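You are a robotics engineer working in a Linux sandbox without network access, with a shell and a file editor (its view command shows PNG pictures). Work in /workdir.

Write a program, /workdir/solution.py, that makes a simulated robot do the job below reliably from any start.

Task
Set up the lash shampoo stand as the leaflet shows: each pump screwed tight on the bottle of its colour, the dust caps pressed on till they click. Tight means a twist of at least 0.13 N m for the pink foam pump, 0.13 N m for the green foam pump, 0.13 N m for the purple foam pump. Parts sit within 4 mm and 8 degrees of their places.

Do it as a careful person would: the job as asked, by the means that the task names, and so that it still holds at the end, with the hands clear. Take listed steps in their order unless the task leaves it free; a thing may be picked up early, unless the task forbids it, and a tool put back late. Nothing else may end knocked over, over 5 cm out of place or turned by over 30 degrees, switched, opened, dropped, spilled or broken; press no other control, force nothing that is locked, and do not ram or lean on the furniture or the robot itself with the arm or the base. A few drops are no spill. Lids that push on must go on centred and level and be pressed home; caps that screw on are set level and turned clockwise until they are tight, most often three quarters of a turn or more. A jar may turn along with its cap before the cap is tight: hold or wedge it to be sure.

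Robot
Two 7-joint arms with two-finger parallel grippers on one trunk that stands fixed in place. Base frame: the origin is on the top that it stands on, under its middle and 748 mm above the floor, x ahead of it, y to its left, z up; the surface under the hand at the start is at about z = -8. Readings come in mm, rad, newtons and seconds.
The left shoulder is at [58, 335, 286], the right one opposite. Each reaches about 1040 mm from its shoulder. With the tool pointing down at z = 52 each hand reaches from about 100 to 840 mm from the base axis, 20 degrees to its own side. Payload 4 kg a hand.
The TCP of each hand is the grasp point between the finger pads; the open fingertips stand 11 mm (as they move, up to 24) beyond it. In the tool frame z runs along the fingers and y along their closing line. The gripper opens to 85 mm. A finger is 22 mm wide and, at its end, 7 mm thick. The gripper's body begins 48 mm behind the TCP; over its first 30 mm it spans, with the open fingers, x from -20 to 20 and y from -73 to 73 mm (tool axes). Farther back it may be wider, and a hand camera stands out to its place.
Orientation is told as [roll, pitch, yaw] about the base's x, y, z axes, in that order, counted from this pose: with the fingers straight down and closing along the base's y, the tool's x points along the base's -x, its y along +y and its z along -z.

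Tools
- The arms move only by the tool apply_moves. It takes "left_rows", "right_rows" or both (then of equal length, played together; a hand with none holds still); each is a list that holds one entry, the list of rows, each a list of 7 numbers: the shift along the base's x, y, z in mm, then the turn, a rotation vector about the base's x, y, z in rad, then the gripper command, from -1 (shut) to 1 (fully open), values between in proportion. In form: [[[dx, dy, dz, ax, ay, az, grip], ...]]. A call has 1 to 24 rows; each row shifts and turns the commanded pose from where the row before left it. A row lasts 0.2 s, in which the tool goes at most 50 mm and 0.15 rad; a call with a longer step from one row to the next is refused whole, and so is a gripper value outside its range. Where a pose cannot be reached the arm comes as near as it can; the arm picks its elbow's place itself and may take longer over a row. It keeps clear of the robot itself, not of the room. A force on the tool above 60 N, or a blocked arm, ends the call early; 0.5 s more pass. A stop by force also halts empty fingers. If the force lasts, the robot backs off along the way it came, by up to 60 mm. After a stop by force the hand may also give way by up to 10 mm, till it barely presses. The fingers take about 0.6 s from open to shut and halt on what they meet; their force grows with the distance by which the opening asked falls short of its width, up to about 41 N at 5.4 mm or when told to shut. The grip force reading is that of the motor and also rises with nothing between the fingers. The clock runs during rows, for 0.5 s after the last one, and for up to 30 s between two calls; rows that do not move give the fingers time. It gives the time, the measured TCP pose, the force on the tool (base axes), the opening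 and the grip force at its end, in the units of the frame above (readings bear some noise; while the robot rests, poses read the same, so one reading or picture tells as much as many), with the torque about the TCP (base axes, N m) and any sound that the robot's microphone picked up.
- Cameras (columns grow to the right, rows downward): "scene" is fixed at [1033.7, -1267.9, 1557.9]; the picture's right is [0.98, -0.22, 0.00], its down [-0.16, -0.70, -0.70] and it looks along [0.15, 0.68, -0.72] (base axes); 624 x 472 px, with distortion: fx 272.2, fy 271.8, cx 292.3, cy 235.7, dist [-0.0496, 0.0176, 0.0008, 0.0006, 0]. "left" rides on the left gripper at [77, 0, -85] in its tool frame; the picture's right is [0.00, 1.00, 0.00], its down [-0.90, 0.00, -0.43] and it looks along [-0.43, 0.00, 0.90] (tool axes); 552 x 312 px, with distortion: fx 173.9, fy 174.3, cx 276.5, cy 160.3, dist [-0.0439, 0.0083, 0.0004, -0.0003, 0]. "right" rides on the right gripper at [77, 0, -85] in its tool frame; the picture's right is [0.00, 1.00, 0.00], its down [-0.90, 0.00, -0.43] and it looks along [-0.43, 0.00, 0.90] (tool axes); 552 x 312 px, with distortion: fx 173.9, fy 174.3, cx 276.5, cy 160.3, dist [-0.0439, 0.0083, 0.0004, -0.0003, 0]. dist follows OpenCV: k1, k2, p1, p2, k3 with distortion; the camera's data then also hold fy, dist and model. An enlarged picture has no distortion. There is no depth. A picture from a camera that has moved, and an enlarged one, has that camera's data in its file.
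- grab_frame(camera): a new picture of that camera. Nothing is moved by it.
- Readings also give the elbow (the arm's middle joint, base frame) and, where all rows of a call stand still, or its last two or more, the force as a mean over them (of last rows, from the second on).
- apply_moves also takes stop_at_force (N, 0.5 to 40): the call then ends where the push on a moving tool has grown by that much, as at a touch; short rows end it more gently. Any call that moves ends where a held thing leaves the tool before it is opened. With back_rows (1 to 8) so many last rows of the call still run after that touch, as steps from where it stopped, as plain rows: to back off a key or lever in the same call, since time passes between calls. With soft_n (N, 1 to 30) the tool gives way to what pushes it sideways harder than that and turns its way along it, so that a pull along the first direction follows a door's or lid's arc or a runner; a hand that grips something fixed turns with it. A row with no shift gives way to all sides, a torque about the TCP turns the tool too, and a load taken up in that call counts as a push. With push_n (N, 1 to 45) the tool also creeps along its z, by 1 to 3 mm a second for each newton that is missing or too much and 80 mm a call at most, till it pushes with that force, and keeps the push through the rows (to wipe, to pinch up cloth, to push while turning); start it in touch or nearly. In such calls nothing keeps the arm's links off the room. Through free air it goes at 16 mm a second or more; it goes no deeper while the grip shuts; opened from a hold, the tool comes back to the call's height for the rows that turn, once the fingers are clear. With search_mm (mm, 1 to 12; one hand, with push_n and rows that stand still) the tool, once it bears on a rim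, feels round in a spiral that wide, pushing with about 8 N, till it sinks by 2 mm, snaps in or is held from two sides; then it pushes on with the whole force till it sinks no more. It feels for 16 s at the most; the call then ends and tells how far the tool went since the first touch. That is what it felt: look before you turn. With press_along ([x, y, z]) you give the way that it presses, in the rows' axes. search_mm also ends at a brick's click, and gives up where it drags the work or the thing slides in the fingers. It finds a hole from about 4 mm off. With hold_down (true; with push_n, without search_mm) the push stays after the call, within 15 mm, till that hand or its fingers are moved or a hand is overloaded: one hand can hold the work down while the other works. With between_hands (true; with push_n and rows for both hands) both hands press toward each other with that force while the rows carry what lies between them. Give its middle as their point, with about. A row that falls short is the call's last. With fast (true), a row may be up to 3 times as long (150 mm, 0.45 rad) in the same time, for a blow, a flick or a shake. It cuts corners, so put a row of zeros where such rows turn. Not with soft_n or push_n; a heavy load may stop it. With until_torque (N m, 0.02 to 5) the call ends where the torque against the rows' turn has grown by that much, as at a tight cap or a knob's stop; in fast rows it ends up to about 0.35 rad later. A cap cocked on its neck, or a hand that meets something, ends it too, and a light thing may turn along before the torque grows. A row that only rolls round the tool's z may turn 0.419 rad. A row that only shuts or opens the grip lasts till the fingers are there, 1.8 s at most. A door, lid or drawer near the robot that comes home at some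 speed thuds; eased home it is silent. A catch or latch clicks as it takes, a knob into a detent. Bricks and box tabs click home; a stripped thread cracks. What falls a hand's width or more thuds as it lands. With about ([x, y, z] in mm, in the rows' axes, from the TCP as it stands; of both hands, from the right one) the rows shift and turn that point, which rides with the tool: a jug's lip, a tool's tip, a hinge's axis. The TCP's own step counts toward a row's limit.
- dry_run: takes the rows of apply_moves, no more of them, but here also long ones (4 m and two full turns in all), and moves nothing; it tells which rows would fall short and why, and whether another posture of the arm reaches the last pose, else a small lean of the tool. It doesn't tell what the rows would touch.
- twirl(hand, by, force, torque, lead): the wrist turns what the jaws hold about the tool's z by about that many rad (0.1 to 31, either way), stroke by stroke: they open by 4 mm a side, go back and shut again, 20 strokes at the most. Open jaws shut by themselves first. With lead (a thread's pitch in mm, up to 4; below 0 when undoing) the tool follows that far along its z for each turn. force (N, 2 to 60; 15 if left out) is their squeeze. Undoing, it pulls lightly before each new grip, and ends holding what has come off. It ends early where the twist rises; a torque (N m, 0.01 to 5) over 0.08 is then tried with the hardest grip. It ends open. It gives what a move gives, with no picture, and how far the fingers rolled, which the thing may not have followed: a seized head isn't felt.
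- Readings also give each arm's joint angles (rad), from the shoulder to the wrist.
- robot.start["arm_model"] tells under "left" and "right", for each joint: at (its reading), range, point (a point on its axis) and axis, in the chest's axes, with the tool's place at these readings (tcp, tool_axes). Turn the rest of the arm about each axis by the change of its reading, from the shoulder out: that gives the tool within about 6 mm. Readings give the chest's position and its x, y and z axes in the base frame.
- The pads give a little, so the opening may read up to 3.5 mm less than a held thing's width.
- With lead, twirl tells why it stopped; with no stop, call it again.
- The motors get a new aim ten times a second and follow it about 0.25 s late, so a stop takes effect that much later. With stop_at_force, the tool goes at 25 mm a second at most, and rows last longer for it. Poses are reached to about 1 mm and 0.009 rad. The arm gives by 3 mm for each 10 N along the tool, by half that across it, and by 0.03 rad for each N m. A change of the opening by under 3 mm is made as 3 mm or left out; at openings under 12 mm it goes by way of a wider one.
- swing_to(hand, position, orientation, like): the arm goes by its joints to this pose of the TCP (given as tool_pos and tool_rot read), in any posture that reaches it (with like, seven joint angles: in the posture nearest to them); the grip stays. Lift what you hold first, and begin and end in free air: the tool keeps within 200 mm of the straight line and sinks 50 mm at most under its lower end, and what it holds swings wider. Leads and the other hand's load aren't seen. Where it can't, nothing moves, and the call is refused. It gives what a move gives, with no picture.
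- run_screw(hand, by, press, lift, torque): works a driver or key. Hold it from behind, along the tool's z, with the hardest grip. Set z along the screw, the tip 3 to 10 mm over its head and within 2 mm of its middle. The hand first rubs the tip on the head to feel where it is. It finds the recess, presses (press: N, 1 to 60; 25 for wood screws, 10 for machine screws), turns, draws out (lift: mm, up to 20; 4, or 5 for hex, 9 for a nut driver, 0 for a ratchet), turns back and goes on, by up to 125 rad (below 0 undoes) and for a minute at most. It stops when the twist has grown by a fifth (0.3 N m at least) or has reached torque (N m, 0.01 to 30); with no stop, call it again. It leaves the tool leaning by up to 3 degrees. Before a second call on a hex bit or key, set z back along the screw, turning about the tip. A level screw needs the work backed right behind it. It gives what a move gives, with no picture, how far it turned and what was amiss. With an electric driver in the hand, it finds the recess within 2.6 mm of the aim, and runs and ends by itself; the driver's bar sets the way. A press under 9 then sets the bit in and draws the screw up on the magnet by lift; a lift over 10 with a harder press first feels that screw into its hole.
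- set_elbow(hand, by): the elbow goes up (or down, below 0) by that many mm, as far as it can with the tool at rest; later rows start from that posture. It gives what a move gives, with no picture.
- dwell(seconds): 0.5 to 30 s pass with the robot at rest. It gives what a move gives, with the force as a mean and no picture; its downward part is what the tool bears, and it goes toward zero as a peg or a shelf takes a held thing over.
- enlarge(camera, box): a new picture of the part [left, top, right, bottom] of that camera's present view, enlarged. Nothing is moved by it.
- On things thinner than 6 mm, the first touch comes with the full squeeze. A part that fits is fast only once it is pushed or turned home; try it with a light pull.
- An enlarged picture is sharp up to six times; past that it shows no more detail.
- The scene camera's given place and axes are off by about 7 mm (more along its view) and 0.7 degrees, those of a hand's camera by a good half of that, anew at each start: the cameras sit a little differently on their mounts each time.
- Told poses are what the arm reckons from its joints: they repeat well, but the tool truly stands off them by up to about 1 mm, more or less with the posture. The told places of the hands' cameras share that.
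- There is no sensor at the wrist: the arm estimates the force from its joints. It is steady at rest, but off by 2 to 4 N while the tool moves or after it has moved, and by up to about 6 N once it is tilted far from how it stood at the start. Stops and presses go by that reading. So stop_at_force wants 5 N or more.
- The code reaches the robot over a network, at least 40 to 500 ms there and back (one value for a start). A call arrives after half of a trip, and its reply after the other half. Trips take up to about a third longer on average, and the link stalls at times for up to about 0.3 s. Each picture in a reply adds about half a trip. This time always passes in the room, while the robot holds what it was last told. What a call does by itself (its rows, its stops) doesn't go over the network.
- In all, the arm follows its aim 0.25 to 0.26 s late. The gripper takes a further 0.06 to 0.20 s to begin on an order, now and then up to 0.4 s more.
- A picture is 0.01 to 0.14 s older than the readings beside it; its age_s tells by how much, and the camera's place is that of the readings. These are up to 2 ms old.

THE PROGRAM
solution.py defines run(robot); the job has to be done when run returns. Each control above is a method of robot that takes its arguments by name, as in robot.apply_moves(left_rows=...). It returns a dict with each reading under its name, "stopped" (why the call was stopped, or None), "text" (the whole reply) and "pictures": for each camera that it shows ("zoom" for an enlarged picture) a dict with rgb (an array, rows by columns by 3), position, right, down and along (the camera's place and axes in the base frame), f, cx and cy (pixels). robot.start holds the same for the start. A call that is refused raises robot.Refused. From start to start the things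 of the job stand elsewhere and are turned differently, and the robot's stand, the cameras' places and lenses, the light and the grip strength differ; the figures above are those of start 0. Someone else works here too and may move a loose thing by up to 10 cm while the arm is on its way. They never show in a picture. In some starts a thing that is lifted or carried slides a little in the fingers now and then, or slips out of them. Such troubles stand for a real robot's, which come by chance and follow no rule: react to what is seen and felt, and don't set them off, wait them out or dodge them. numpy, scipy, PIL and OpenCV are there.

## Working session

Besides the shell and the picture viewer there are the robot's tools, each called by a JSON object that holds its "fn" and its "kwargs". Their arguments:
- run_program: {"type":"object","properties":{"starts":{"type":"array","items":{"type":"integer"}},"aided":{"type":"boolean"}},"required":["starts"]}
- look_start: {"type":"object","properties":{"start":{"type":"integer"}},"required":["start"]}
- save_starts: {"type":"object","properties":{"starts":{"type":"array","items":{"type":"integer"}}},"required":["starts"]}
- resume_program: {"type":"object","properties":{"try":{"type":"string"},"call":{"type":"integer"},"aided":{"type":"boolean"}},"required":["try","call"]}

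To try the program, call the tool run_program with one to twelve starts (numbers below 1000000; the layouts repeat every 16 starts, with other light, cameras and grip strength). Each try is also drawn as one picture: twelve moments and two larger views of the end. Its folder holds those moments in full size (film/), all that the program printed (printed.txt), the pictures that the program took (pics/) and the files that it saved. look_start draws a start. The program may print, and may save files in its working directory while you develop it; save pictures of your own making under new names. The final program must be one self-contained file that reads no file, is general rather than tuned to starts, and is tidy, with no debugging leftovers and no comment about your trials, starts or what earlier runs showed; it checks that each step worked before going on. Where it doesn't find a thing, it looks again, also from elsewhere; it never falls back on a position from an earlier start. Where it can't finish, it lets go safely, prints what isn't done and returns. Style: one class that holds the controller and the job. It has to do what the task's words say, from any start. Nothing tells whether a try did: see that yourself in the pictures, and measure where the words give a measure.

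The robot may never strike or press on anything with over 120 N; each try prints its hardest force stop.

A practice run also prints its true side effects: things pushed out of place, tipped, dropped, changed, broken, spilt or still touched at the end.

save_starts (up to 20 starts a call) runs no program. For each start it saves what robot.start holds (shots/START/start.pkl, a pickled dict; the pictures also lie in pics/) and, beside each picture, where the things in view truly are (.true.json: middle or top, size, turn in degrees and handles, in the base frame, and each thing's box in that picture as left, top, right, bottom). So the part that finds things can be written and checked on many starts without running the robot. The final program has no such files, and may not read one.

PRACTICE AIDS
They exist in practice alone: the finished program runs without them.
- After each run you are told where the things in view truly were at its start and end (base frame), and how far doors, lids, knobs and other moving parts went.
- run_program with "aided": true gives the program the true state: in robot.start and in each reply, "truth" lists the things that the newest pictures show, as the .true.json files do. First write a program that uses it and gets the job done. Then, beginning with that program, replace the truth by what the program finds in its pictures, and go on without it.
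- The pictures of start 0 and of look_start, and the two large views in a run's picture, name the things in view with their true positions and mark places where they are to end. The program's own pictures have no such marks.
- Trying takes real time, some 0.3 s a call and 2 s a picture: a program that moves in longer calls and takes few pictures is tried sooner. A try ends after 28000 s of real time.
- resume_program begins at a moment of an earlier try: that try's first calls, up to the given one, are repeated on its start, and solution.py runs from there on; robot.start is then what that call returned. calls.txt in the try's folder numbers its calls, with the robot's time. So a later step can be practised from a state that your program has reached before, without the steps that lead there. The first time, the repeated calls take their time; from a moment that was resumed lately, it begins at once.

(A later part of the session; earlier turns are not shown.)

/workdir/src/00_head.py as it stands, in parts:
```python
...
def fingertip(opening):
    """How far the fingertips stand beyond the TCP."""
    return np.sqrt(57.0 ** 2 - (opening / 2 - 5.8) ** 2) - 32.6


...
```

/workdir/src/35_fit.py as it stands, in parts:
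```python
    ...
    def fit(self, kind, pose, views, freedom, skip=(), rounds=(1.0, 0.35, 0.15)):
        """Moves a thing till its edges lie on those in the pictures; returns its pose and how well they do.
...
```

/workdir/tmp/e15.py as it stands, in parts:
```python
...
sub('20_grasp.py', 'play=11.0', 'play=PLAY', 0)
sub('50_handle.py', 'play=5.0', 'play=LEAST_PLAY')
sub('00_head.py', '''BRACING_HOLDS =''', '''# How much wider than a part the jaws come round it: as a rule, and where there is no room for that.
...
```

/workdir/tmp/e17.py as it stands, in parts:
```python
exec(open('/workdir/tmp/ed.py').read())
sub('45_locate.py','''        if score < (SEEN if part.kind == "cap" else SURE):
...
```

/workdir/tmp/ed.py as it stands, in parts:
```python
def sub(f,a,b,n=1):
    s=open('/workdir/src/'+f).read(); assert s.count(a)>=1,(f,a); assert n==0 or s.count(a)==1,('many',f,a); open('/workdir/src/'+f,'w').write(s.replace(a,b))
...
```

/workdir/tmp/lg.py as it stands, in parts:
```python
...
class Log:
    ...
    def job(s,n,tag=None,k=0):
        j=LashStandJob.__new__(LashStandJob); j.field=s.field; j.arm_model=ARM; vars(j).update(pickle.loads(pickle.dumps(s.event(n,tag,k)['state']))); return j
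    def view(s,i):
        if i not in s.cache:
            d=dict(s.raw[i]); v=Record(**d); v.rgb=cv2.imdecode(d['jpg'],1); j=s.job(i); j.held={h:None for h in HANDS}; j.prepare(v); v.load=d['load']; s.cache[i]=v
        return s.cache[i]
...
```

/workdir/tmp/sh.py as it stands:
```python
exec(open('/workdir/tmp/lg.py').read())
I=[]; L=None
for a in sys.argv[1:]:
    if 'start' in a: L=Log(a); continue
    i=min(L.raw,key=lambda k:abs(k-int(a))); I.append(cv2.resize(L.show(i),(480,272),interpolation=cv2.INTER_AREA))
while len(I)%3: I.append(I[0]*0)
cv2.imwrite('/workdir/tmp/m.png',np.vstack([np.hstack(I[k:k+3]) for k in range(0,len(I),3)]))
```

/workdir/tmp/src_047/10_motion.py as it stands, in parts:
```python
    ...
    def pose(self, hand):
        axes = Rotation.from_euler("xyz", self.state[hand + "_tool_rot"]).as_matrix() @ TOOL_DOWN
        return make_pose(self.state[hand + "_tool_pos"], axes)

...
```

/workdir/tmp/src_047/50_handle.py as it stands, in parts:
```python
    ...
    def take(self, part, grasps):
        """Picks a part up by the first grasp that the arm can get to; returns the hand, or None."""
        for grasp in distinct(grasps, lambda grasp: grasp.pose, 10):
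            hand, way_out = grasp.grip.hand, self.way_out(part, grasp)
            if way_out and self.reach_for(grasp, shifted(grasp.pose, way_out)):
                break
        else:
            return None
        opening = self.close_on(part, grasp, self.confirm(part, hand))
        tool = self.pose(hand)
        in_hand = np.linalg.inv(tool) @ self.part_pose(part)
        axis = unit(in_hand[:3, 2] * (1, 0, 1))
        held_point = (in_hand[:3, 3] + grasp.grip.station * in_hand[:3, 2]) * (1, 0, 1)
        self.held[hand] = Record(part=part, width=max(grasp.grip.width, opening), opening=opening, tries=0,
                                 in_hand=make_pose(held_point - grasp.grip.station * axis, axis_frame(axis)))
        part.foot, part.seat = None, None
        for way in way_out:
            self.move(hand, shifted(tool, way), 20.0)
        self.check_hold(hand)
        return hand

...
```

{"fn": "run_program", "kwargs": {"starts": [181,184], "aided": true}}

```text
start 181: the program ran to its end; ended at 1905 s after 1175 calls; force stops 0; side effects: none; picture: runs/051_start181/film.png
truly, at the start (base frame, mm): foamer stand middle [592.0, 127.0, 14.0], turned -92.0 degrees; pink foamer bottle middle [561.0, -91.0, 51.0], turned 90.0 degrees; green foamer bottle middle [638.0, -258.0, 51.0], turned -104.0 degrees; purple foamer bottle middle [553.0, -270.0, 51.0], turned -80.0 degrees; cleansing brush middle [489.0, -204.0, 53.0], turned 83.0 degrees; cleansing brush middle [499.0, -124.0, 53.0], turned 83.0 degrees; pink foam pump middle [601.0, 374.0, 22.0], turned 85.0 degrees; clear dust cap middle [652.0, 335.0, 21.0], turned 75.0 degrees; green foam pump middle [621.0, 444.0, 22.0], turned 135.0 degrees; clear dust cap middle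 [707.0, 344.0, 21.0], turned -110.0 degrees; purple foam pump middle [487.0, 473.0, 22.0], turned 18.0 degrees; clear dust cap middle [742.0, 457.0, 21.0], turned 113.0 degrees; pump tray middle [612.0, 420.0, 39.0], turned 75.0 degrees; bottle tray middle [553.0, -171.0, 13.0], turned 83.0 degrees; lash shampoo stand leaflet middle [289.0, 92.0, 131.0], turned 88.0 degrees
truly, at the end (base frame, mm): foamer stand middle [592.0, 127.0, 14.0], turned -91.0 degrees; pink foamer bottle middle [606.0, 195.0, 53.0], turned 136.0 degrees; green foamer bottle middle [605.0, 128.0, 53.0], turned 11.0 degrees; purple foamer bottle middle [602.0, 59.0, 53.0], turned -36.0 degrees; cleansing brush middle [563.0, 94.0, 55.0], turned -167.0 degrees; cleansing brush middle [565.0, 162.0, 55.0], turned 153.0 degrees; pink foam pump middle [606.0, 195.0, 75.0], turned 0.0 degrees; clear dust cap middle [605.0, 128.0, 121.0], turned 35.0 degrees; green foam pump middle [605.0, 128.0, 75.0], turned 17.0 degrees; clear dust cap middle [606.0, 195.0, 121.0], turned -150.0 degrees; purple foam pump middle [602.0, 59.0, 75.0], turned 38.0 degrees; clear dust cap middle [602.0, 59.0, 121.0], turned 58.0 degrees; pink staff t-shirt middle [88.0, 550.0, 47.0], its own corners (two of the hem, then the upper outer ends) [[182.0, 548.0, 6.0], [76.0, 532.0, 4.0], [181.0, 670.0, 15.0], [151.0, 483.0, 4.0]], the middle of its top edge [-19.0, 593.0, 8.0], 12% lying open; linen tub middle [82.0, 573.0, 40.0], turned 84.0 degrees
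truly, parts that move: blonde brow powder case lid turns from 0 (shut) to 105 (open) degrees: -0 at the start, -0 to -0 on the way, -0 at the end; rose blush compact lid turns from 0 (shut) to 105 (open) degrees: -0 at the start, -0 to -0 on the way, -0 at the end; nude eye palette lid turns from 0 (shut) to 105 (open) degrees: 99.1 at the start, 99.1 to 99.1 on the way, 99.1 at the end
The stand is set up. setbacks 0 MB 459

start 184: the program ran to its end; ended at 2949 s after 1764 calls; force stops 0; side effects: none; picture: runs/051_start184/film.png
truly, at the start (base frame, mm): foamer stand middle [434.0, 20.0, 8.0], turned 105.0 degrees; pink foamer bottle middle [305.0, -201.0, 45.0], turned 36.0 degrees; green foamer bottle middle [142.0, -154.0, 45.0], turned 24.0 degrees; purple foamer bottle middle [289.0, -328.0, 45.0], turned 51.0 degrees; cleansing brush middle [173.0, -201.0, 47.0], turned 51.0 degrees; cleansing brush middle [222.0, -138.0, 47.0], turned 51.0 degrees; pink foam pump middle [602.0, 298.0, 16.0], turned -47.0 degrees; clear dust cap middle [624.0, 125.0, 15.0], turned 61.0 degrees; green foam pump middle [650.0, 251.0, 16.0], turned 177.0 degrees; clear dust cap middle [622.0, 24.0, 9.0], turned 139.0 degrees; purple foam pump middle [783.0, 146.0, 23.0], turned 174.0 degrees; clear dust cap middle [736.0, 171.0, 15.0], turned -17.0 degrees; pump tray middle [663.0, 226.0, 33.0], turned 50.0 degrees; lash shampoo stand leaflet middle [261.0, 206.0, 124.0], turned 44.0 degrees; bottle tray middle [245.0, -207.0, 7.0], turned 51.0 degrees
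truly, at the end (base frame, mm): foamer stand middle [436.0, 17.0, 8.0], turned 104.0 degrees; pink foamer bottle middle [442.0, -52.0, 47.0], turned 32.0 degrees; green foamer bottle middle [426.0, 13.0, 47.0], turned 22.0 degrees; purple foamer bottle middle [410.0, 79.0, 47.0], turned 105.0 degrees; cleansing brush middle [455.0, 57.0, 49.0], turned 47.0 degrees; cleansing brush middle [472.0, -10.0, 49.0], turned 45.0 degrees; pink foam pump middle [442.0, -52.0, 69.0], turned 170.0 degrees; clear dust cap middle [442.0, -52.0, 114.0], turned 28.0 degrees; green foam pump middle [426.0, 13.0, 69.0], turned -15.0 degrees; clear dust cap middle [426.0, 13.0, 114.0], turned 148.0 degrees; purple foam pump middle [410.0, 79.0, 69.0], turned -33.0 degrees; clear dust cap middle [410.0, 79.0, 114.0], turned -93.0 degrees; pink staff t-shirt middle [324.0, 651.0, 40.0], its own corners (two of the hem, then the upper outer ends) [[398.0, 592.0, 0.0], [303.0, 645.0, -2.0], [472.0, 689.0, 8.0], [333.0, 560.0, -2.0]], the middle of its top edge [267.0, 751.0, 1.0], 12% lying open; linen tub middle [334.0, 673.0, 34.0], turned 46.0 degrees; lash shampoo stand leaflet middle [261.0, 206.0, 124.0], turned 44.0 degrees
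truly, parts that move: blonde brow powder case lid turns from 0 (shut) to 105 (open) degrees: -0 at the start, -0 to -0 on the way, -0 at the end; rose blush compact lid turns from 0 (shut) to 105 (open) degrees: 13.5 at the start, 13.5 to 13.5 on the way, 13.5 at the end; nude eye palette lid turns from 0 (shut) to 105 (open) degrees: 95.5 at the start, 95.5 to 95.5 on the way, 95.5 at the end
Not done: cap, cap. setbacks 23 MB 562
```

```bash
cd /workdir; grep -n -E "==|heard" runs/051_start184/log.txt | sed -n 8,40p | cut -c1-140;  n=$(grep -n "== install cap" runs/051_start184/log.txt | head -1 | cut -d: -f1); sed -n "$n,+62p" runs/051_start184/log.txt | cut -c1-175; grep " table " runs/051_start184/log.txt | cut -c1-60; sed -n 1,72p src/10_motion.py
```

```text
159:[486 983s cpu197] == install green pump
224:[730 1375s cpu235] == install purple pump
276:[934 1684s cpu261] == install pink pump
289:[955 1727s cpu265] == install pink pump
299:[972 1760s cpu268] == install pink pump
347:[1134 2052s cpu306] == install cap
369:[1186 2122s cpu310]     ! ['heard: snap'] [440.6, -50.6, 154.2] [-2.2, 8.1, 45.0]
371:[1188 2125s cpu311] == install cap
392:[1234 2182s cpu315]     ! ['heard: snap'] [422.4, 17.1, 154.4] [-3.3, 7.9, 44.6]
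393:[1236 2185s cpu315] == install cap
414:[1285 2247s cpu318]     ! ['heard: snap'] [402.6, 82.1, 155.0] [-4.1, 7.5, 45.9]
415:[1287 2250s cpu319] == install brush
433:[1336 2333s cpu323] == install brush
456:[1393 2433s cpu333] == install brush
483:[1449 2496s cpu339] == review
492:[1458 2509s cpu342] == install cap
503:[1475 2536s cpu345] == install cap
513:[1492 2562s cpu348] == install cap
524:[1510 2587s cpu350] == install cap
534:[1528 2612s cpu353] == install cap
545:[1546 2637s cpu356] == install cap
556:[1564 2663s cpu359] == install cap
567:[1582 2688s cpu361] == install cap
577:[1600 2713s cpu364] == install cap
588:[1618 2739s cpu367] == install cap
599:[1637 2765s cpu369] == install cap
610:[1654 2789s cpu372] == install cap
620:[1672 2815s cpu375] == install cap
631:[1690 2840s cpu378] == install cap
642:[1708 2867s cpu380] == install cap
652:[1726 2892s cpu383] == install cap
662:[1744 2917s cpu386] == install cap
672:[1762 2942s cpu387] == clear_hand left
[1134 2052s cpu306] == install cap
[1134 2052s cpu306] locate cap
[1138 2061s cpu306]  recognise cap 4.0 [1136, 1138] True 0.36 col 1.25 std 1.00 [626.7 153.2  18. ] moved [ 0.7 -0.8 -0.5] err [-0.3  0.2 -0.4] tilt 0/0 yaw 53.0
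[1138 2061s cpu307] grasp left st21 sl0 side-1 d10 c2.7 [ 0.  0. 45.]
[1145 2076s cpu307] confirm 0.31 moved [ 0.5 -0.3 -0.2] err [ 0.1 -0.1 -0.6] tilt 0/0 yaw 53.0
[1151 2083s cpu307] jaws 30.5 34.4 26.5
[1153 2085s cpu307] hold slid 6.7 scores 0.23 0.33 w 34.4 err [-0.2  3.5 -3.4] tilt 5/0 yaw 53.0
[1153 2085s cpu307] carry left
[1160 2092s cpu308]  hold slid 6.6 scores 0.17 0.32 w 34.4 err [ 0.8 -1.  -0.2] tilt 4/6 yaw 29.0
[1161 2092s cpu309]  stand moved 1.3 score 0.40 err [-1.9 -0.4  0.3] tilt 0/0 yaw 105.0
[1164 2094s cpu309]  hold slid 1.1 scores 0.29 0.32 w 34.4 err [ 1.2 -0.8 -0.2] tilt 0/2 yaw 29.0
[1165 2094s cpu309]  stand moved 0.6 score 0.39 err [-1.5 -0.1  0.3] tilt 0/0 yaw 105.0
[1165 2094s cpu309] insert left
[1168 2100s cpu309]     ! ['stopped in row 7 (left hand): F'] [437.4, -46.3, 131.3] [0.5, 0.7, -1.0]
[1169 2101s cpu309]     ! ['stopped in row 2 (left hand): F'] [437.5, -46.5, 131.2] [1.0, 1.4, -0.9]
[1169 2101s cpu309] let_go left
[1172 2105s cpu309] locate cap
[1177 2111s cpu310]  recognise cap 4.0 [1175, 1177] True 0.40 col 1.25 std 1.00 [439.  -46.5 120.4] moved [0.1 0.4 1.1] err [-0.  -0.5  1. ] tilt 0/0 yaw 29.0
[1177 2111s cpu310] press_home cap
[1180 2114s cpu310]  stand moved 0.5 score 0.45 err [-1.9 -0.2  0.3] tilt 0/0 yaw 105.0
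[1184 2119s cpu310]     ! ['stopped in row 4 (left hand): F'] [438.7, -47.3, 156.5] [1.4, 1.2, -0.5]
[1185 2120s cpu310]     ! ['stopped in row 2 (left hand): F'] [438.8, -47.7, 156.4] [2.9, 1.1, 0.7]
[1186 2122s cpu310]     ! ['heard: snap'] [440.6, -50.6, 154.2] [-2.2, 8.1, 45.0]
[1188 2125s cpu310]     ! ['stopped in row 2 (left hand): the held thing left the tool'] [438.5, -45.5, 203.5] [0.7, 1.6, -0.5]
[1188 2125s cpu311] == install cap
[1188 2125s cpu311] locate cap
[1193 2134s cpu311]  recognise cap 4.0 [1191, 1193] True 0.56 col 1.25 std 1.00 [621.3  25.1  13. ] moved [-0.2  0.4  1.6] err [-0.7  1.1  0.6] tilt 0/0 yaw 139.0
[1193 2134s cpu312] grasp left st21 sl0 side1 d10 c2.6 [ 0.  0. 45.]
[1197 2140s cpu312] confirm 0.31 moved [ 0.4  1.5 -0.5] err [-0.3  2.6  0.1] tilt 0/0 yaw 139.0
[1203 2146s cpu312] jaws 30.5 34.0 27.8
[1205 2148s cpu313] hold slid 2.3 scores 0.34 0.40 w 34.0 err [-0.3  2.4 -0.3] tilt 1/0 yaw 138.0
[1205 2148s cpu313] carry left
[1212 2156s cpu314]  hold slid 1.1 scores 0.29 0.30 w 34.0 err [-0.1  1.4 -0.9] tilt 1/1 yaw 149.0
[1213 2156s cpu314]  stand moved 1.7 score 0.41 err [-1.2  1.3  0.3] tilt 0/0 yaw 106.0
[1213 2156s cpu314] insert left
[1217 2162s cpu314]     ! ['stopped in row 7 (left hand): F'] [421.7, 18.2, 131.7] [1.2, 2.1, 0.8]
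[1218 2163s cpu314]     ! ['stopped in row 2 (left hand): F'] [421.5, 18.6, 131.4] [0.1, 0.4, -0.2]
[1218 2163s cpu314] let_go left
[1221 2167s cpu314] locate cap
[1226 2172s cpu314]  recognise cap 4.0 [1224, 1226] True 0.33 col 1.25 std 1.00 [422.7  21.6 117.4] moved [ 2.   2.2 -0.4] err [ 1.9  3.8 -2. ] tilt 4/0 yaw 148.0
[1227 2172s cpu315] stand moved 0.7 score 0.39 err [-0.9  1.5  0.3] tilt 0/0 yaw 106.0
[1227 2172s cpu315] press_home cap
[1230 2175s cpu315]  stand moved 0.9 score 0.42 err [-1.3  0.9  0.3] tilt 0/0 yaw 106.0
[1232 2179s cpu315]     ! ['stopped in row 4 (left hand): F'] [420.5, 19.1, 156.6] [1.6, 2.1, -0.3]
[1233 2180s cpu315]     ! ['stopped in row 2 (left hand): F'] [420.9, 18.9, 156.6] [1.1, 2.2, -1.0]
[1234 2182s cpu315]     ! ['heard: snap'] [422.4, 17.1, 154.4] [-3.3, 7.9, 44.6]
[1236 2185s cpu315] == install cap
[1236 2185s cpu315] locate cap
[1241 2193s cpu315]  recognise cap 4.0 [1239, 1241] True 0.46 col 1.25 std 1.00 [735.9 172.5  17.1] moved [ 0.4  0.2 -1.4] err [-0.1  1.5 -1.3] tilt 0/0 yaw -17.0
[1241 2193s cpu315] grasp left st21 sl12 side1 d10 c3.2 [ 0.  0. 45.]
[1245 2200s cpu316] confirm 0.31 moved [ 0.3 -2.2 -0.6] err [ 0.3 -0.7 -1.9] tilt 0/0 yaw -17.0
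[1251 2208s cpu316] jaws 30.5 34.8 28.0
[1253 2209s cpu316] hold slid 0.8 scores 0.36 0.39 w 34.8 err [ 0.2 -0.3 -1.2] tilt 1/0 yaw -17.0
[1253 2209s cpu316] carry left
[1261 2218s cpu317]  hold slid 1.0 scores 0.26 0.27 w 34.8 err [-0.2 -1.3  0.8] tilt 0/1 yaw -92.0
[1262 2218s cpu317]  stand moved 2.0 score 0.36 err [-1.5 -0.9  0.3] tilt 0/0 yaw 106.0
[1262 2218s cpu317] insert left
[1266 2225s cpu317]     ! ['stopped in row 7 (left hand): F'] [402.7, 85.6, 130.7] [2.1, 4.0, -1.5]
[1267 2226s cpu317]     ! ['stopped in row 2 (left hand): F'] [403.0, 85.6, 130.6] [2.1, 2.5, -2.4]
[1267 2226s cpu317] let_go left
[1270 2229s cpu317] locate cap
[1275 2236s cpu318]  recognise cap 4.0 [1273, 1275] True 0.30 col 1.25 std 1.00 [404.1  86.5 116.7] moved [ 1.6  3.  -3.1] err [ 0.9  1.6 -2.7] tilt 3/0 yaw -92.0
[1276 2236s cpu318] stand moved 2.3 score 0.40 err [-1.2  1.2  0.3] tilt 0/0 yaw 106.0
[139 218s cpu49] table -7.7 {'stand': ([434.0, 21.0], 105), 
    # ------------------------------------------------------------------ robot

    def call(self, control, **arguments):
        reply = getattr(self.robot, control)(**arguments)
        self.state.update(reply)
        self.clicks += bool(re.search(r"heard:.*(snap|click)", reply["text"]))
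        return reply

    def pose(self, hand):
        axes = Rotation.from_euler("xyz", self.state[hand + "_tool_rot"]).as_matrix() @ TOOL_DOWN
        return make_pose(self.state[hand + "_tool_pos"], axes)

    def angles(self, hand):
        return np.array(self.state[hand + "_joint angles"])

    def rows(self, hand, steps):
        grip = float(np.clip(self.opening[hand] / 42.5 - 1, -1, 1))
        return {hand + "_rows": [[[float(v) for v in step] + [grip] for step in steps]]}

    def play(self, hand, steps, **options):
        """Runs rows in as many calls as it takes and returns the last reply."""
        for chunk in np.array_split(np.asarray(steps, float), -(-len(steps) // 24)):
            reply = self.call("apply_moves", **self.rows(hand, chunk), **options)
            if reply["stopped"]:
                break
        self.check_grip(hand)
        if re.search("blocked|passed its limit", reply["stopped"] or ""):
            raise Trouble(f"the {hand} arm met something: {reply['stopped']}")
        return reply

    def check_grip(self, hand):
        held = self.held[hand]
        if held and self.state[hand + "_opening"] < held.opening - 2.5:
            held.part.seen_at, self.held[hand] = self.pose(hand)[:3, 3], None
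            raise Trouble(f"the {self.name(held.part)} slipped out of the fingers")

    @staticmethod
    def name(part):
        return f"{part.colour} {part.kind}" if part.colour else part.kind

    def set_jaws(self, hand, opening):
        self.opening[hand] = float(np.clip(opening, 0, 85))
        self.play(hand, np.zeros((1, 6)))
        return self.state[hand + "_opening"]

    def move(self, hand, goal, stride=40.0, **options):
        """Moves straight to a pose nearby."""
        return self.play(hand, leg(self.pose(hand), goal, stride), **options)

    def lower(self, hand, goal, force=6.0):
        """Moves straight toward a pose till the tool meets something; tells whether it did."""
        for _ in range(4):
            before, idle = self.pose(hand)[:3, 3], np.array(self.state[hand + "_contact_force"])
            stopped = self.move(hand, goal, 10.0, stop_at_force=force)["stopped"]
            pushed = np.dot(idle - self.state[hand + "_contact_force"], unit(goal[:3, 3] - before))
            if pushed > force + 1 or not stopped:
                return pushed > force + 1
            if norm(self.pose(hand)[:3, 3] - before) < 1.0:
                break
        return True

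    def settle(self, hand, goal):
        """Moves to a pose and takes out what the arm misses it by."""
        for _ in range(3):
            self.move(hand, goal, 25.0)
            miss = pose_steps(np.array([self.pose(hand), goal]))[0]
            if norm(miss[:3]) < 0.35 and norm(miss[3:]) < 0.005:
                break

    # ------------------------------------------------------------------ reach and room

    def shoulder(self, hand):
```

```bash
cd /workdir; sed -n 483,513p runs/051_start184/log.txt | cut -c1-175; echo; sed -n 159,346p runs/051_start184/log.txt | grep -E "==|Setback|nudge|set_down|grasp|insert|carry|screw|no way" | cut -c1-130 | head -70; python3 tmp/sh.py 051_start184 1451 1453 1455 1456 1457 1458
```

```text
[1449 2496s cpu339] == review
[1449 2496s cpu339] review
[1456 2509s cpu340]  recognise brush 2.0 [1451, 1453, 1456] True 0.31 col 1.00 std 1.00 [452.7  57.3  62.2] moved [-0.4  1.5  3.1] err [-2.3 -0.7  3.4] tilt 0/0 yaw 48.0
[1456 2509s cpu340]  recognise brush 2.0 [1451, 1453, 1456] True 0.33 col 1.00 std 1.00 [468.6  -8.5  64.4] moved [-1.2  1.6  5.3] err [-2.4  0.5  5.6] tilt 0/0 yaw 45.0
[1457 2509s cpu340]  stand moved 1.0 score 0.43 err [-1.5 -2.2  0.3] tilt 0/0 yaw 104.0
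[1457 2509s cpu340]  recognise cap 2.0 [1451, 1453, 1456] False 0.09 col 0.56 std 1.00 [423.2  15.8 120.2] moved [1.3 2.8 1.6] err [-1.8  0.8  2.8] tilt 0/0 yaw 146.0
[1457 2509s cpu340]  recognise cap 2.0 [1451, 1453, 1456] True 0.21 col 1.06 std 1.00 [440.3 -50.2 121.7] moved [1.9 2.8 3.1] err [-0.7  0.8  4.3] tilt 0/0 yaw 28.0
[1458 2509s cpu340]  stand moved 0.1 score 0.44 err [-1.6 -2.   0.3] tilt 0/0 yaw 104.0
[1458 2509s cpu341]  recognise cap 2.0 [1451, 1453, 1456] False 0.20 col 0.60 std 1.00 [408.4  80.9 120. ] moved [3.1 1.9 1.3] err [ 0.4 -0.1  2.6] tilt 0/0 yaw -93.0
[1458 2509s cpu342] == install cap
[1458 2509s cpu342] locate cap
[1462 2518s cpu343]  recognise cap 4.0 [1460, 1462] True 0.33 col 1.25 std 1.00 [409.5  83.6 116.8] moved [ 4.2  4.5 -1.9] err [ 1.7  2.7 -0.6] tilt 4/0 yaw -93.0
[1463 2518s cpu343] stand moved 4.6 score 0.29 err [0.9 1.5 0.3] tilt 0/0 yaw 104.0
[1463 2518s cpu343] press_home cap
[1466 2522s cpu343]  stand moved 1.6 score 0.43 err [-0.2  0.8  0.3] tilt 0/0 yaw 104.0
[1470 2527s cpu343]     ! ['stopped in row 4 (left hand): F'] [407.0, 81.7, 155.7] [0.1, 4.1, -1.3]
[1471 2528s cpu343]     ! ['stopped in row 1 (left hand): F'] [407.1, 81.7, 155.9] [1.7, 3.9, -0.3]
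[1473 2533s cpu343]     ! ['stopped in row 4 (left hand): the held thing left the tool'] [407.3, 82.2, 155.5] [1.7, 2.6, -1.0]
Setback: the cap did not click.
[1474 2534s cpu343] back_off
[1475 2536s cpu345] == install cap
[1475 2536s cpu345] locate cap
[1480 2544s cpu346]  recognise cap 4.0 [1478, 1480] True 0.28 col 1.25 std 1.00 [423.3  16.4 118.6] moved [ 0.1  0.6 -0. ] err [-2.   1.5  1.3] tilt 5/0 yaw 146.0
[1480 2544s cpu346] press_home cap
[1483 2548s cpu346]  stand moved 0.6 score 0.42 err [-1.4  0.3  0.3] tilt 0/0 yaw 104.0
[1487 2553s cpu346]     ! ['stopped in row 4 (left hand): F'] [422.9, 14.6, 155.5] [0.2, 2.1, -1.5]
[1488 2554s cpu346]     ! ['stopped in row 1 (left hand): F'] [423.4, 14.8, 155.6] [0.5, 2.2, 0.7]
[1490 2559s cpu346]     ! ['stopped in row 4 (left hand): the held thing left the tool'] [423.7, 14.9, 155.4] [0.7, 1.4, 1.2]
Setback: the cap did not click.
[1491 2560s cpu346] back_off
[1492 2562s cpu348] == install cap

[486 983s cpu197] == install green pump
[494 1000s cpu199] grasp left st77 sl138 side1 d16 c4.6 [25.  0. 50.]
[508 1020s cpu200] carry left
[508 1020s cpu200] set_down left
[528 1063s cpu211] grasp right st77 sl25 side-1 d16 c5.0 [ 0.  0. 50.]
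[546 1092s cpu212] carry right
[553 1104s cpu214] insert right
[567 1125s cpu215] screw green pump
[569 1133s cpu217]     no way left [329.9 519.7 360.2] [358.   -8.8  62. ]
[569 1133s cpu218]     no way left [329.9 519.7 360.2] [355.7  -9.8  89.8]
[730 1375s cpu235] == install purple pump
[734 1382s cpu237] grasp left st77 sl114 side-1 d16 c4.7 [25.  0. 50.]
[748 1397s cpu238] carry left
[748 1397s cpu238] set_down left
[771 1440s cpu253] grasp right st77 sl35 side-1 d16 c4.7 [ 0.  0. 50.]
[788 1470s cpu254] carry right
[801 1486s cpu256] insert right
[815 1508s cpu257] screw purple pump
[934 1684s cpu261] == install pink pump
[944 1707s cpu265] grasp left st15 sl90 side-1 d19 c13.7 [-57.5  99.6  50. ]
Setback: the fingers met something on their way to the pink pump.
[955 1727s cpu265] == install pink pump
[961 1738s cpu268] grasp left st15 sl90 side-1 d21 c17.8 [-57.5  99.6  50. ]
Setback: the fingers met something on their way to the pink pump.
[972 1760s cpu268] == install pink pump
[978 1772s cpu271] nudge pink pump
[996 1813s cpu276] grasp left st109 sl102 side-1 d21 c9.1 [ 21.7 -12.5  50. ]
[1010 1835s cpu277] set_down left
[1029 1882s cpu294] grasp right st77 sl25 side-1 d16 c4.7 [ 0.  0. 50.]
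[1047 1913s cpu295] carry right
[1063 1930s cpu298] insert right
[1076 1950s cpu298] screw pink pump
```

View /workdir/tmp/m.png

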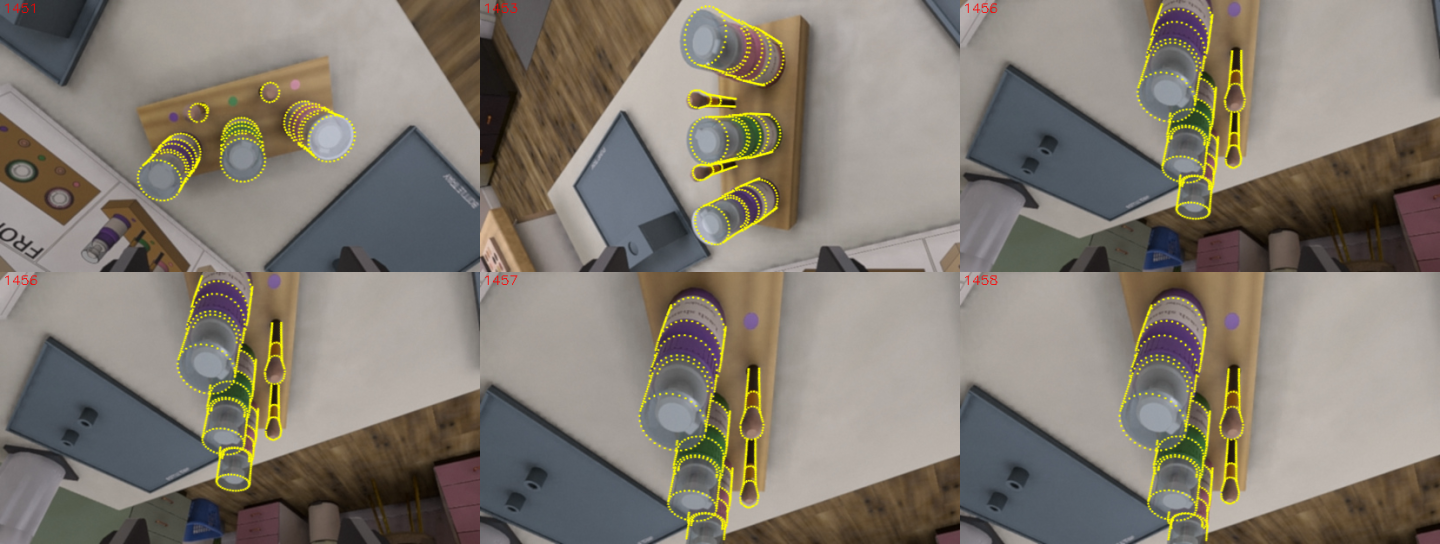

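```bash
cd /workdir; cat > tmp/press.py <<'EOF'
exec(open('/workdir/tmp/data.py').read())
import re
A=[];B=[]
for f in sorted(glob.glob('runs/04[1-7]*/log.txt')+glob.glob('runs/05*/log.txt')):
    L=open(f).read().split('\n'); t=[l for l in L if '] table ' in l]
    if not t: continue
    home=float(t[0].split(' table ')[1].split()[0])+32+74+34+fingertip(14.0)
    z=lambda l:float(re.findall(r'\] \[([^\]]*)\]',l)[0].split(',')[2])-home
    for i,l in enumerate(L):
        if 'heard: snap' in l:
            try: A.append(z(l)); B.append(z(L[i-1]))
            except Exception as e: print(f,l[:150])
print(len(A),np.percentile(A,(0,2,10,50,90,98,100)),np.percentile(B,(0,2,10,50,90,98,100)))
EOF
python3 tmp/press.py; grep -c "did not click" runs/0[34]*/log.txt | grep -v ":0"; grep -n "clicks" src/*.py; sed -n '/^class LashStandJob/,$p' src/00_head.py; grep -E "recognise.*True" runs/051_start184/log.txt | head -44 | sed -E 's/.*recognise ([a-z ]*).*True ([0-9.]*).*err (\[[^]]*\]).*/\1 \2 \3/' | paste - - ; sed -n '/def calibrate/,/^$/p' src/35_fit.py
```

```text
runs/041_start127/log.txt [899 1340s cpu114]     ! ['heard: snap', 'stopped in row 7 (left hand): F'] [688.5, 144.2, 126.5] [-0.8, 1.5, -0.3]
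runs/041_start127/log.txt [937 1387s cpu119]     ! ['heard: snap', 'stopped in row 7 (left hand): F'] [644.2, 194.4, 127.3] [0.1, 1.3, -1.0]
runs/041_start127/log.txt [972 1429s cpu122]     ! ['heard: snap', 'stopped in row 7 (left hand): F'] [596.9, 246.9, 127.4] [0.4, 0.1, 0.0]
runs/043_start142/log.txt [875 1402s cpu105]     ! ['heard: snap', 'stopped in row 6 (right hand): F'] [440.8, -6.7, 133.4] [0.1, -1.2, 0.4]
runs/043_start142/log.txt [917 1467s cpu108]     ! ['heard: snap', 'stopped in row 7 (left hand): F'] [486.9, -54.0, 129.6] [0.9, 0.7, -0.6]
runs/046_start155/log.txt [785 1175s cpu105]     ! ['heard: snap', 'stopped in row 7 (left hand): F'] [551.3, 2.8, 129.7] [-0.8, 0.0, -0.5]
runs/046_start155/log.txt [823 1226s cpu110]     ! ['heard: snap', 'stopped in row 6 (left hand): F'] [499.6, -43.0, 132.3] [0.0, -0.7, -1.2]
runs/046_start155/log.txt [866 1280s cpu114]     ! ['heard: snap', 'stopped in row 6 (left hand): F'] [446.0, -85.9, 128.5] [-1.9, 2.0, 2.3]
runs/051_start181/log.txt [1001 1642s cpu137]     ! ['heard: snap', 'stopped in row 7 (left hand): F'] [606.8, 195.3, 133.9] [0.8, 1.9, 0.0]
runs/051_start181/log.txt [1039 1695s cpu142]     ! ['heard: snap', 'stopped in row 7 (left hand): F'] [602.6, 128.5, 135.0] [-0.1, -1.4, 1.1]
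runs/051_start181/log.txt [1080 1752s cpu145]     ! ['heard: snap', 'stopped in row 6 (left hand): F'] [601.2, 61.8, 133.8] [0.5, 1.4, 0.3]
93 [-29.39 -28.64 -27.97  -1.09  -0.39   0.33   0.81] [-28.39 -27.06 -18.38   1.01   1.31   1.65   1.81]
runs/034_start66/log.txt:9
runs/034_start73/log.txt:1
runs/034_start79/log.txt:1
src/00_head.py:433:        self.clicks = 0
src/10_motion.py:6:        self.clicks += bool(re.search(r"heard:.*(snap|click)", reply["text"]))
src/60_job.py:105:        """Presses on a cap with the fingertips till it clicks or sits at the height of one that has."""
src/60_job.py:118:        clicks, self.opening[hand] = self.clicks, 14.0
src/60_job.py:122:            cap.fast = self.clicks > clicks or abs(self.pose(hand)[2, 3] - home[2, 3]) < 1.5
src/60_job.py:131:        clicks = self.clicks
src/60_job.py:135:        elif part.kind == "cap" and self.clicks == clicks:
class LashStandJob:
    """The robot's controller and the job."""

    def __init__(self, robot):
        self.robot = robot
        self.state = dict(robot.start)
        self.arm_model = robot.start["arm_model"]
        self.opening = {hand: 85.0 for hand in HANDS}
        self.held = {hand: None for hand in HANDS}
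        self.parked = set()
        self.dead_ends = {hand: [] for hand in HANDS}
        self.table = SAFE_HEIGHT - 60
        self.fixed = {}
        self.stand_in_doubt = False
        self.parts = [Record(kind=kind, colour=colour, foot=None, axis=UP, seat=None, seen_at=None, tried=[],
                             missed_at=None, letdowns=[], in_doubt=False, fast=False, failures=0)
                      for kind, colours in (("bottle", COLOURS), ("pump", COLOURS), ("brush", (None,) * 2), ("cap", (None,) * 3))
                      for colour in colours]
        self.pockets, self.hues = {}, {}
        self.clicks = 0
        self.field = None
        self.lenses = {hand: {key: picture[key] for key in ("f", "cx", "cy")} for hand, picture in robot.start["pictures"].items()}
        self.camera_error = {hand: np.eye(4) for hand in HANDS}
        self.random = np.random.default_rng(0)

cap  0.35 [-0.9  3.1 -1.2]	green pump  0.42 [-1.4  0.4  0.6]
purple pump  0.34 [-2.5  2.2  1.2]	pink bottle  0.48 [-0.   0.1 -0.6]
purple bottle  0.44 [-0.1  0.6 -0.3]	pink bottle  0.39 [-0.3  0.3 -0.8]
purple bottle  0.43 [ 0.1  0.2 -0.4]	purple bottle  0.27 [-0.5  1.2 -0. ]
purple bottle  0.27 [-0.5  1.3 -0.1]	green bottle  0.41 [ 0.5  0.2 -0.6]
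green bottle  0.28 [ 2.1  0.4 -0.2]	green bottle  0.28 [ 2.2  0.4 -0.2]
pink pump  0.39 [-0.1  2.6  3.8]	pink pump  0.22 [ 3.6 -1.2 12.5]
green pump  0.37 [-0.2  0.8  1.2]	pink pump  0.21 [-2.1  0.8  1.1]
green pump  0.28 [-2.2  0.7  6.4]	pink pump  0.35 [-0.3  0.2  1.4]
pink pump  0.44 [-0.9  0.2  1.5]	pink pump  0.39 [-1.9  0.9  0.4]
green pump  0.28 [-1.7  1.2  0.6]	pink pump  0.29 [-1.2 -1.1  1.2]
pink pump  0.30 [-1.2 -1.1  1.4]	pink pump  0.28 [-0.4 -2.8  0.9]
green pump  0.34 [-0.6  2.1  1.2]	green pump  0.36 [-1.  -0.7 -1.7]
purple pump  0.27 [-2.2 -0.5  1.4]	green pump  0.34 [0.1 0.1 0.9]
green pump  0.29 [-0.2 -0.3  0.1]	purple pump  0.34 [-0.9  0.1  0.7]
purple pump  0.31 [-1.9  1.2  3.1]	cap  0.32 [-2.7  0.5 -2.2]
purple pump  0.37 [0.1 0.2 1.1]	purple pump  0.31 [-0.  -0.6  0.6]
pink pump  0.33 [-3.4  0.8  4.5]	cap  0.51 [-0.4  1.3  0.1]
pink pump  0.35 [-1.  -1.1  2.8]	pink pump  0.34 [-0.7 -0.4  2.2]
pink pump  0.50 [-0.1  1.6  1.3]	cap  0.44 [0.5 3.1 1.4]
pink pump  0.28 [-1.1  1.2  1.1]	pink pump  0.28 [-1.1  1.2  1.1]
cap  0.35 [-1.   1.   0.1]	pink pump  0.30 [ 0.  -0.3  1.5]
    def calibrate(self, views):
        """Finds the stand's pose, and how each hand camera sits on its mount, from pictures of the stand."""
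        for size in (5.0, 1.0):
            matches, guess = [], self.fixed["stand"]
            for view in views:
                pose, score = self.fit("stand", guess, [view], np.diag([size] * 3 + [size / 250] * 3))
                if score > 0.3:
                    matches.append((view, *self.edge_rays(view, pose)))
```

```bash
cd /workdir; sed -n '/def edge_rays/,$p' src/35_fit.py; cat > tmp/t_cal.py <<'EOF'
exec(open('/workdir/tmp/lg.py').read())
for run in sys.argv[1:]:
    L=Log(run); j=L.job(0,'search'); j.field=None; n=min(e[1] for e in L.ev if e[0]=='search'); ids=[i for i in L.raw if i<=n][-10:]
    for p in j.parts: p.foot=None
    print(run,{h:(np.round(e[:3,3],1).tolist(),np.round(np.degrees(Rotation.from_matrix(e[:3,:3]).as_rotvec()),2).tolist()) for h,e in j.camera_error.items()})
    print('   ',[(L.view(i).hand[0],round(float(j.fit('stand',j.fixed['stand'],[L.view(i)],np.diag([1]*3+[1/250]*3))[1]),2)) for i in ids])
EOF
python3 tmp/t_cal.py 051_start184 051_start181 046_start152 046_start160
```

```text
    def edge_rays(self, view, pose):
        """The stand's edges in its own frame, and the rays in the camera's frame along which a picture shows them."""
        edges, offsets = self.visible_edges(view, "stand", pose, ()), np.linspace(-2, 2, 41)
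        table, normals = self.probe(view, edges, offsets)
        best = table.argmax(1)
        clear = (table.max(1) > 0.5) & (np.abs(offsets[best]) < 1.9)
        found = edges[:, :3] + offsets[best, None] * normals
        edges = np.hstack([edges[:, :3] - pose[:3, 3], edges[:, 3:]]).reshape(-1, 3) @ pose[:3, :3]
        return edges.reshape(-1, 6)[clear], unit(transform(np.linalg.inv(self.camera_pose(view)), found))[clear]

    def calibrate(self, views):
        """Finds the stand's pose, and how each hand camera sits on its mount, from pictures of the stand."""
        for size in (5.0, 1.0):
            matches, guess = [], self.fixed["stand"]
            for view in views:
                pose, score = self.fit("stand", guess, [view], np.diag([size] * 3 + [size / 250] * 3))
                if score > 0.3:
                    matches.append((view, *self.edge_rays(view, pose)))

            def unpack(x):
                errors = {hand: twisted(np.eye(4), x[k:k + 6] * ((1,) * 3 + (0.003,) * 3), np.zeros(3))
                          for hand, k in zip(HANDS, (0, 6))}
                return errors, twisted(guess, np.r_[x[12:15], 0, 0, x[15] * 0.01], guess[:3, 3])

            def misses(x):
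                errors, stand = unpack(x)
                result = [x[:12] * 0.15]
                for view, edges, rays in matches:
                    camera = np.linalg.inv(stand) @ view.told @ errors[view.hand]
                    across = unit(np.cross(rays @ camera[:3, :3].T, edges[:, 3:]))
                    result.append(((edges[:, :3] - camera[:3, 3]) * across).sum(1))
                return np.concatenate(result)

            solution = least_squares(misses, np.zeros(16), loss="soft_l1", f_scale=0.5)
            self.camera_error, self.fixed["stand"] = unpack(solution.x)
        self.table = self.fixed["stand"][2, 3] - STAND_SIZE[2]

051_start184 {'left': ([-4.2, 1.7, 1.7], [-0.09, 0.6, -0.07]), 'right': ([3.4, 0.2, -4.9], [-0.23, 0.02, 0.36])}
    [('r', 0.63), ('r', 0.62), ('r', 0.63), ('r', 0.63), ('r', 0.61), ('l', 0.63), ('l', 0.61), ('l', 0.64), ('l', 0.62), ('l', 0.64)]
051_start181 {'left': ([-0.7, -1.2, -0.0], [-0.14, -0.35, -0.75]), 'right': ([1.0, -0.8, 5.9], [-0.38, 0.08, -0.5])}
    [('r', 0.65), ('r', 0.63), ('r', 0.62), ('r', 0.62), ('r', 0.63), ('l', 0.69), ('l', 0.67), ('l', 0.67), ('l', 0.68), ('l', 0.7)]
046_start152 {'left': ([4.6, 0.1, 2.8], [-0.25, 0.3, -0.02]), 'right': ([0.6, -1.0, 1.2], [0.17, 0.26, 0.28])}
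    [('r', 0.67), ('r', 0.68), ('r', 0.67), ('r', 0.69), ('r', 0.67), ('l', 0.66), ('l', 0.65), ('l', 0.68), ('l', 0.68), ('l', 0.68)]
046_start160 {'left': ([4.0, 3.2, 0.3], [0.38, -0.04, -0.19]), 'right': ([-4.7, -2.7, -3.9], [-0.13, 0.2, -0.05])}
    [('r', 0.68), ('r', 0.68), ('r', 0.67), ('r', 0.68), ('r', 0.69), ('l', 0.67), ('l', 0.67), ('l', 0.67), ('l', 0.69), ('l', 0.69)]
```

```bash
cd /workdir; cat > tmp/e18.py <<'EOF'
exec(open('/workdir/tmp/ed.py').read())
sub('00_head.py','in_doubt=False, fast=False, failures=0)','in_doubt=False, clicked=False, fast=False, failures=0)')
sub('00_head.py','        self.clicks = 0\n','')
sub('00_head.py','        self.pockets, self.hues = {}, {}\n','        self.at_work = self.parts[0]\n        self.pockets, self.hues = {}, {}\n')
sub('10_motion.py','self.clicks += bool(','self.at_work.clicked |= bool(')
sub('50_handle.py','''        part.foot, part.seat = None, None
        for way in way_out''','''        part.foot, part.seat, part.clicked = None, None, False
        for way in way_out''')
sub('60_job.py','clicks, self.opening[hand] = self.clicks, 14.0','self.opening[hand] = 14.0')
sub('60_job.py','cap.fast = self.clicks > clicks or abs(self.pose(hand)[2, 3] - home[2, 3]) < 1.5','cap.fast = cap.clicked or -4 < self.pose(hand)[2, 3] - home[2, 3] < 1')
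sub('60_job.py','        clicks = self.clicks\n','        self.at_work = part\n')
sub('60_job.py','and self.clicks == clicks:','and not part.clicked:')
EOF
python3 tmp/e18.py; ./mk.sh final; grep -n -i "click" solution.py; rm -rf tmp/src_052; cp -r src tmp/src_052; cp solution.py tmp/solution_052.py
```

```text
2038 ../solution.py
429:                             missed_at=None, letdowns=[], in_doubt=False, clicked=False, fast=False, failures=0)
444:        self.at_work.clicked |= bool(re.search(r"heard:.*(snap|click)", reply["text"]))
1665:        part.foot, part.seat, part.clicked = None, None, False
1949:        """Presses on a cap with the fingertips till it clicks or sits at the height of one that has."""
1966:            cap.fast = cap.clicked or -4 < self.pose(hand)[2, 3] - home[2, 3] < 1
1970:            raise Trouble("the cap did not click")
1979:        elif part.kind == "cap" and not part.clicked:
```

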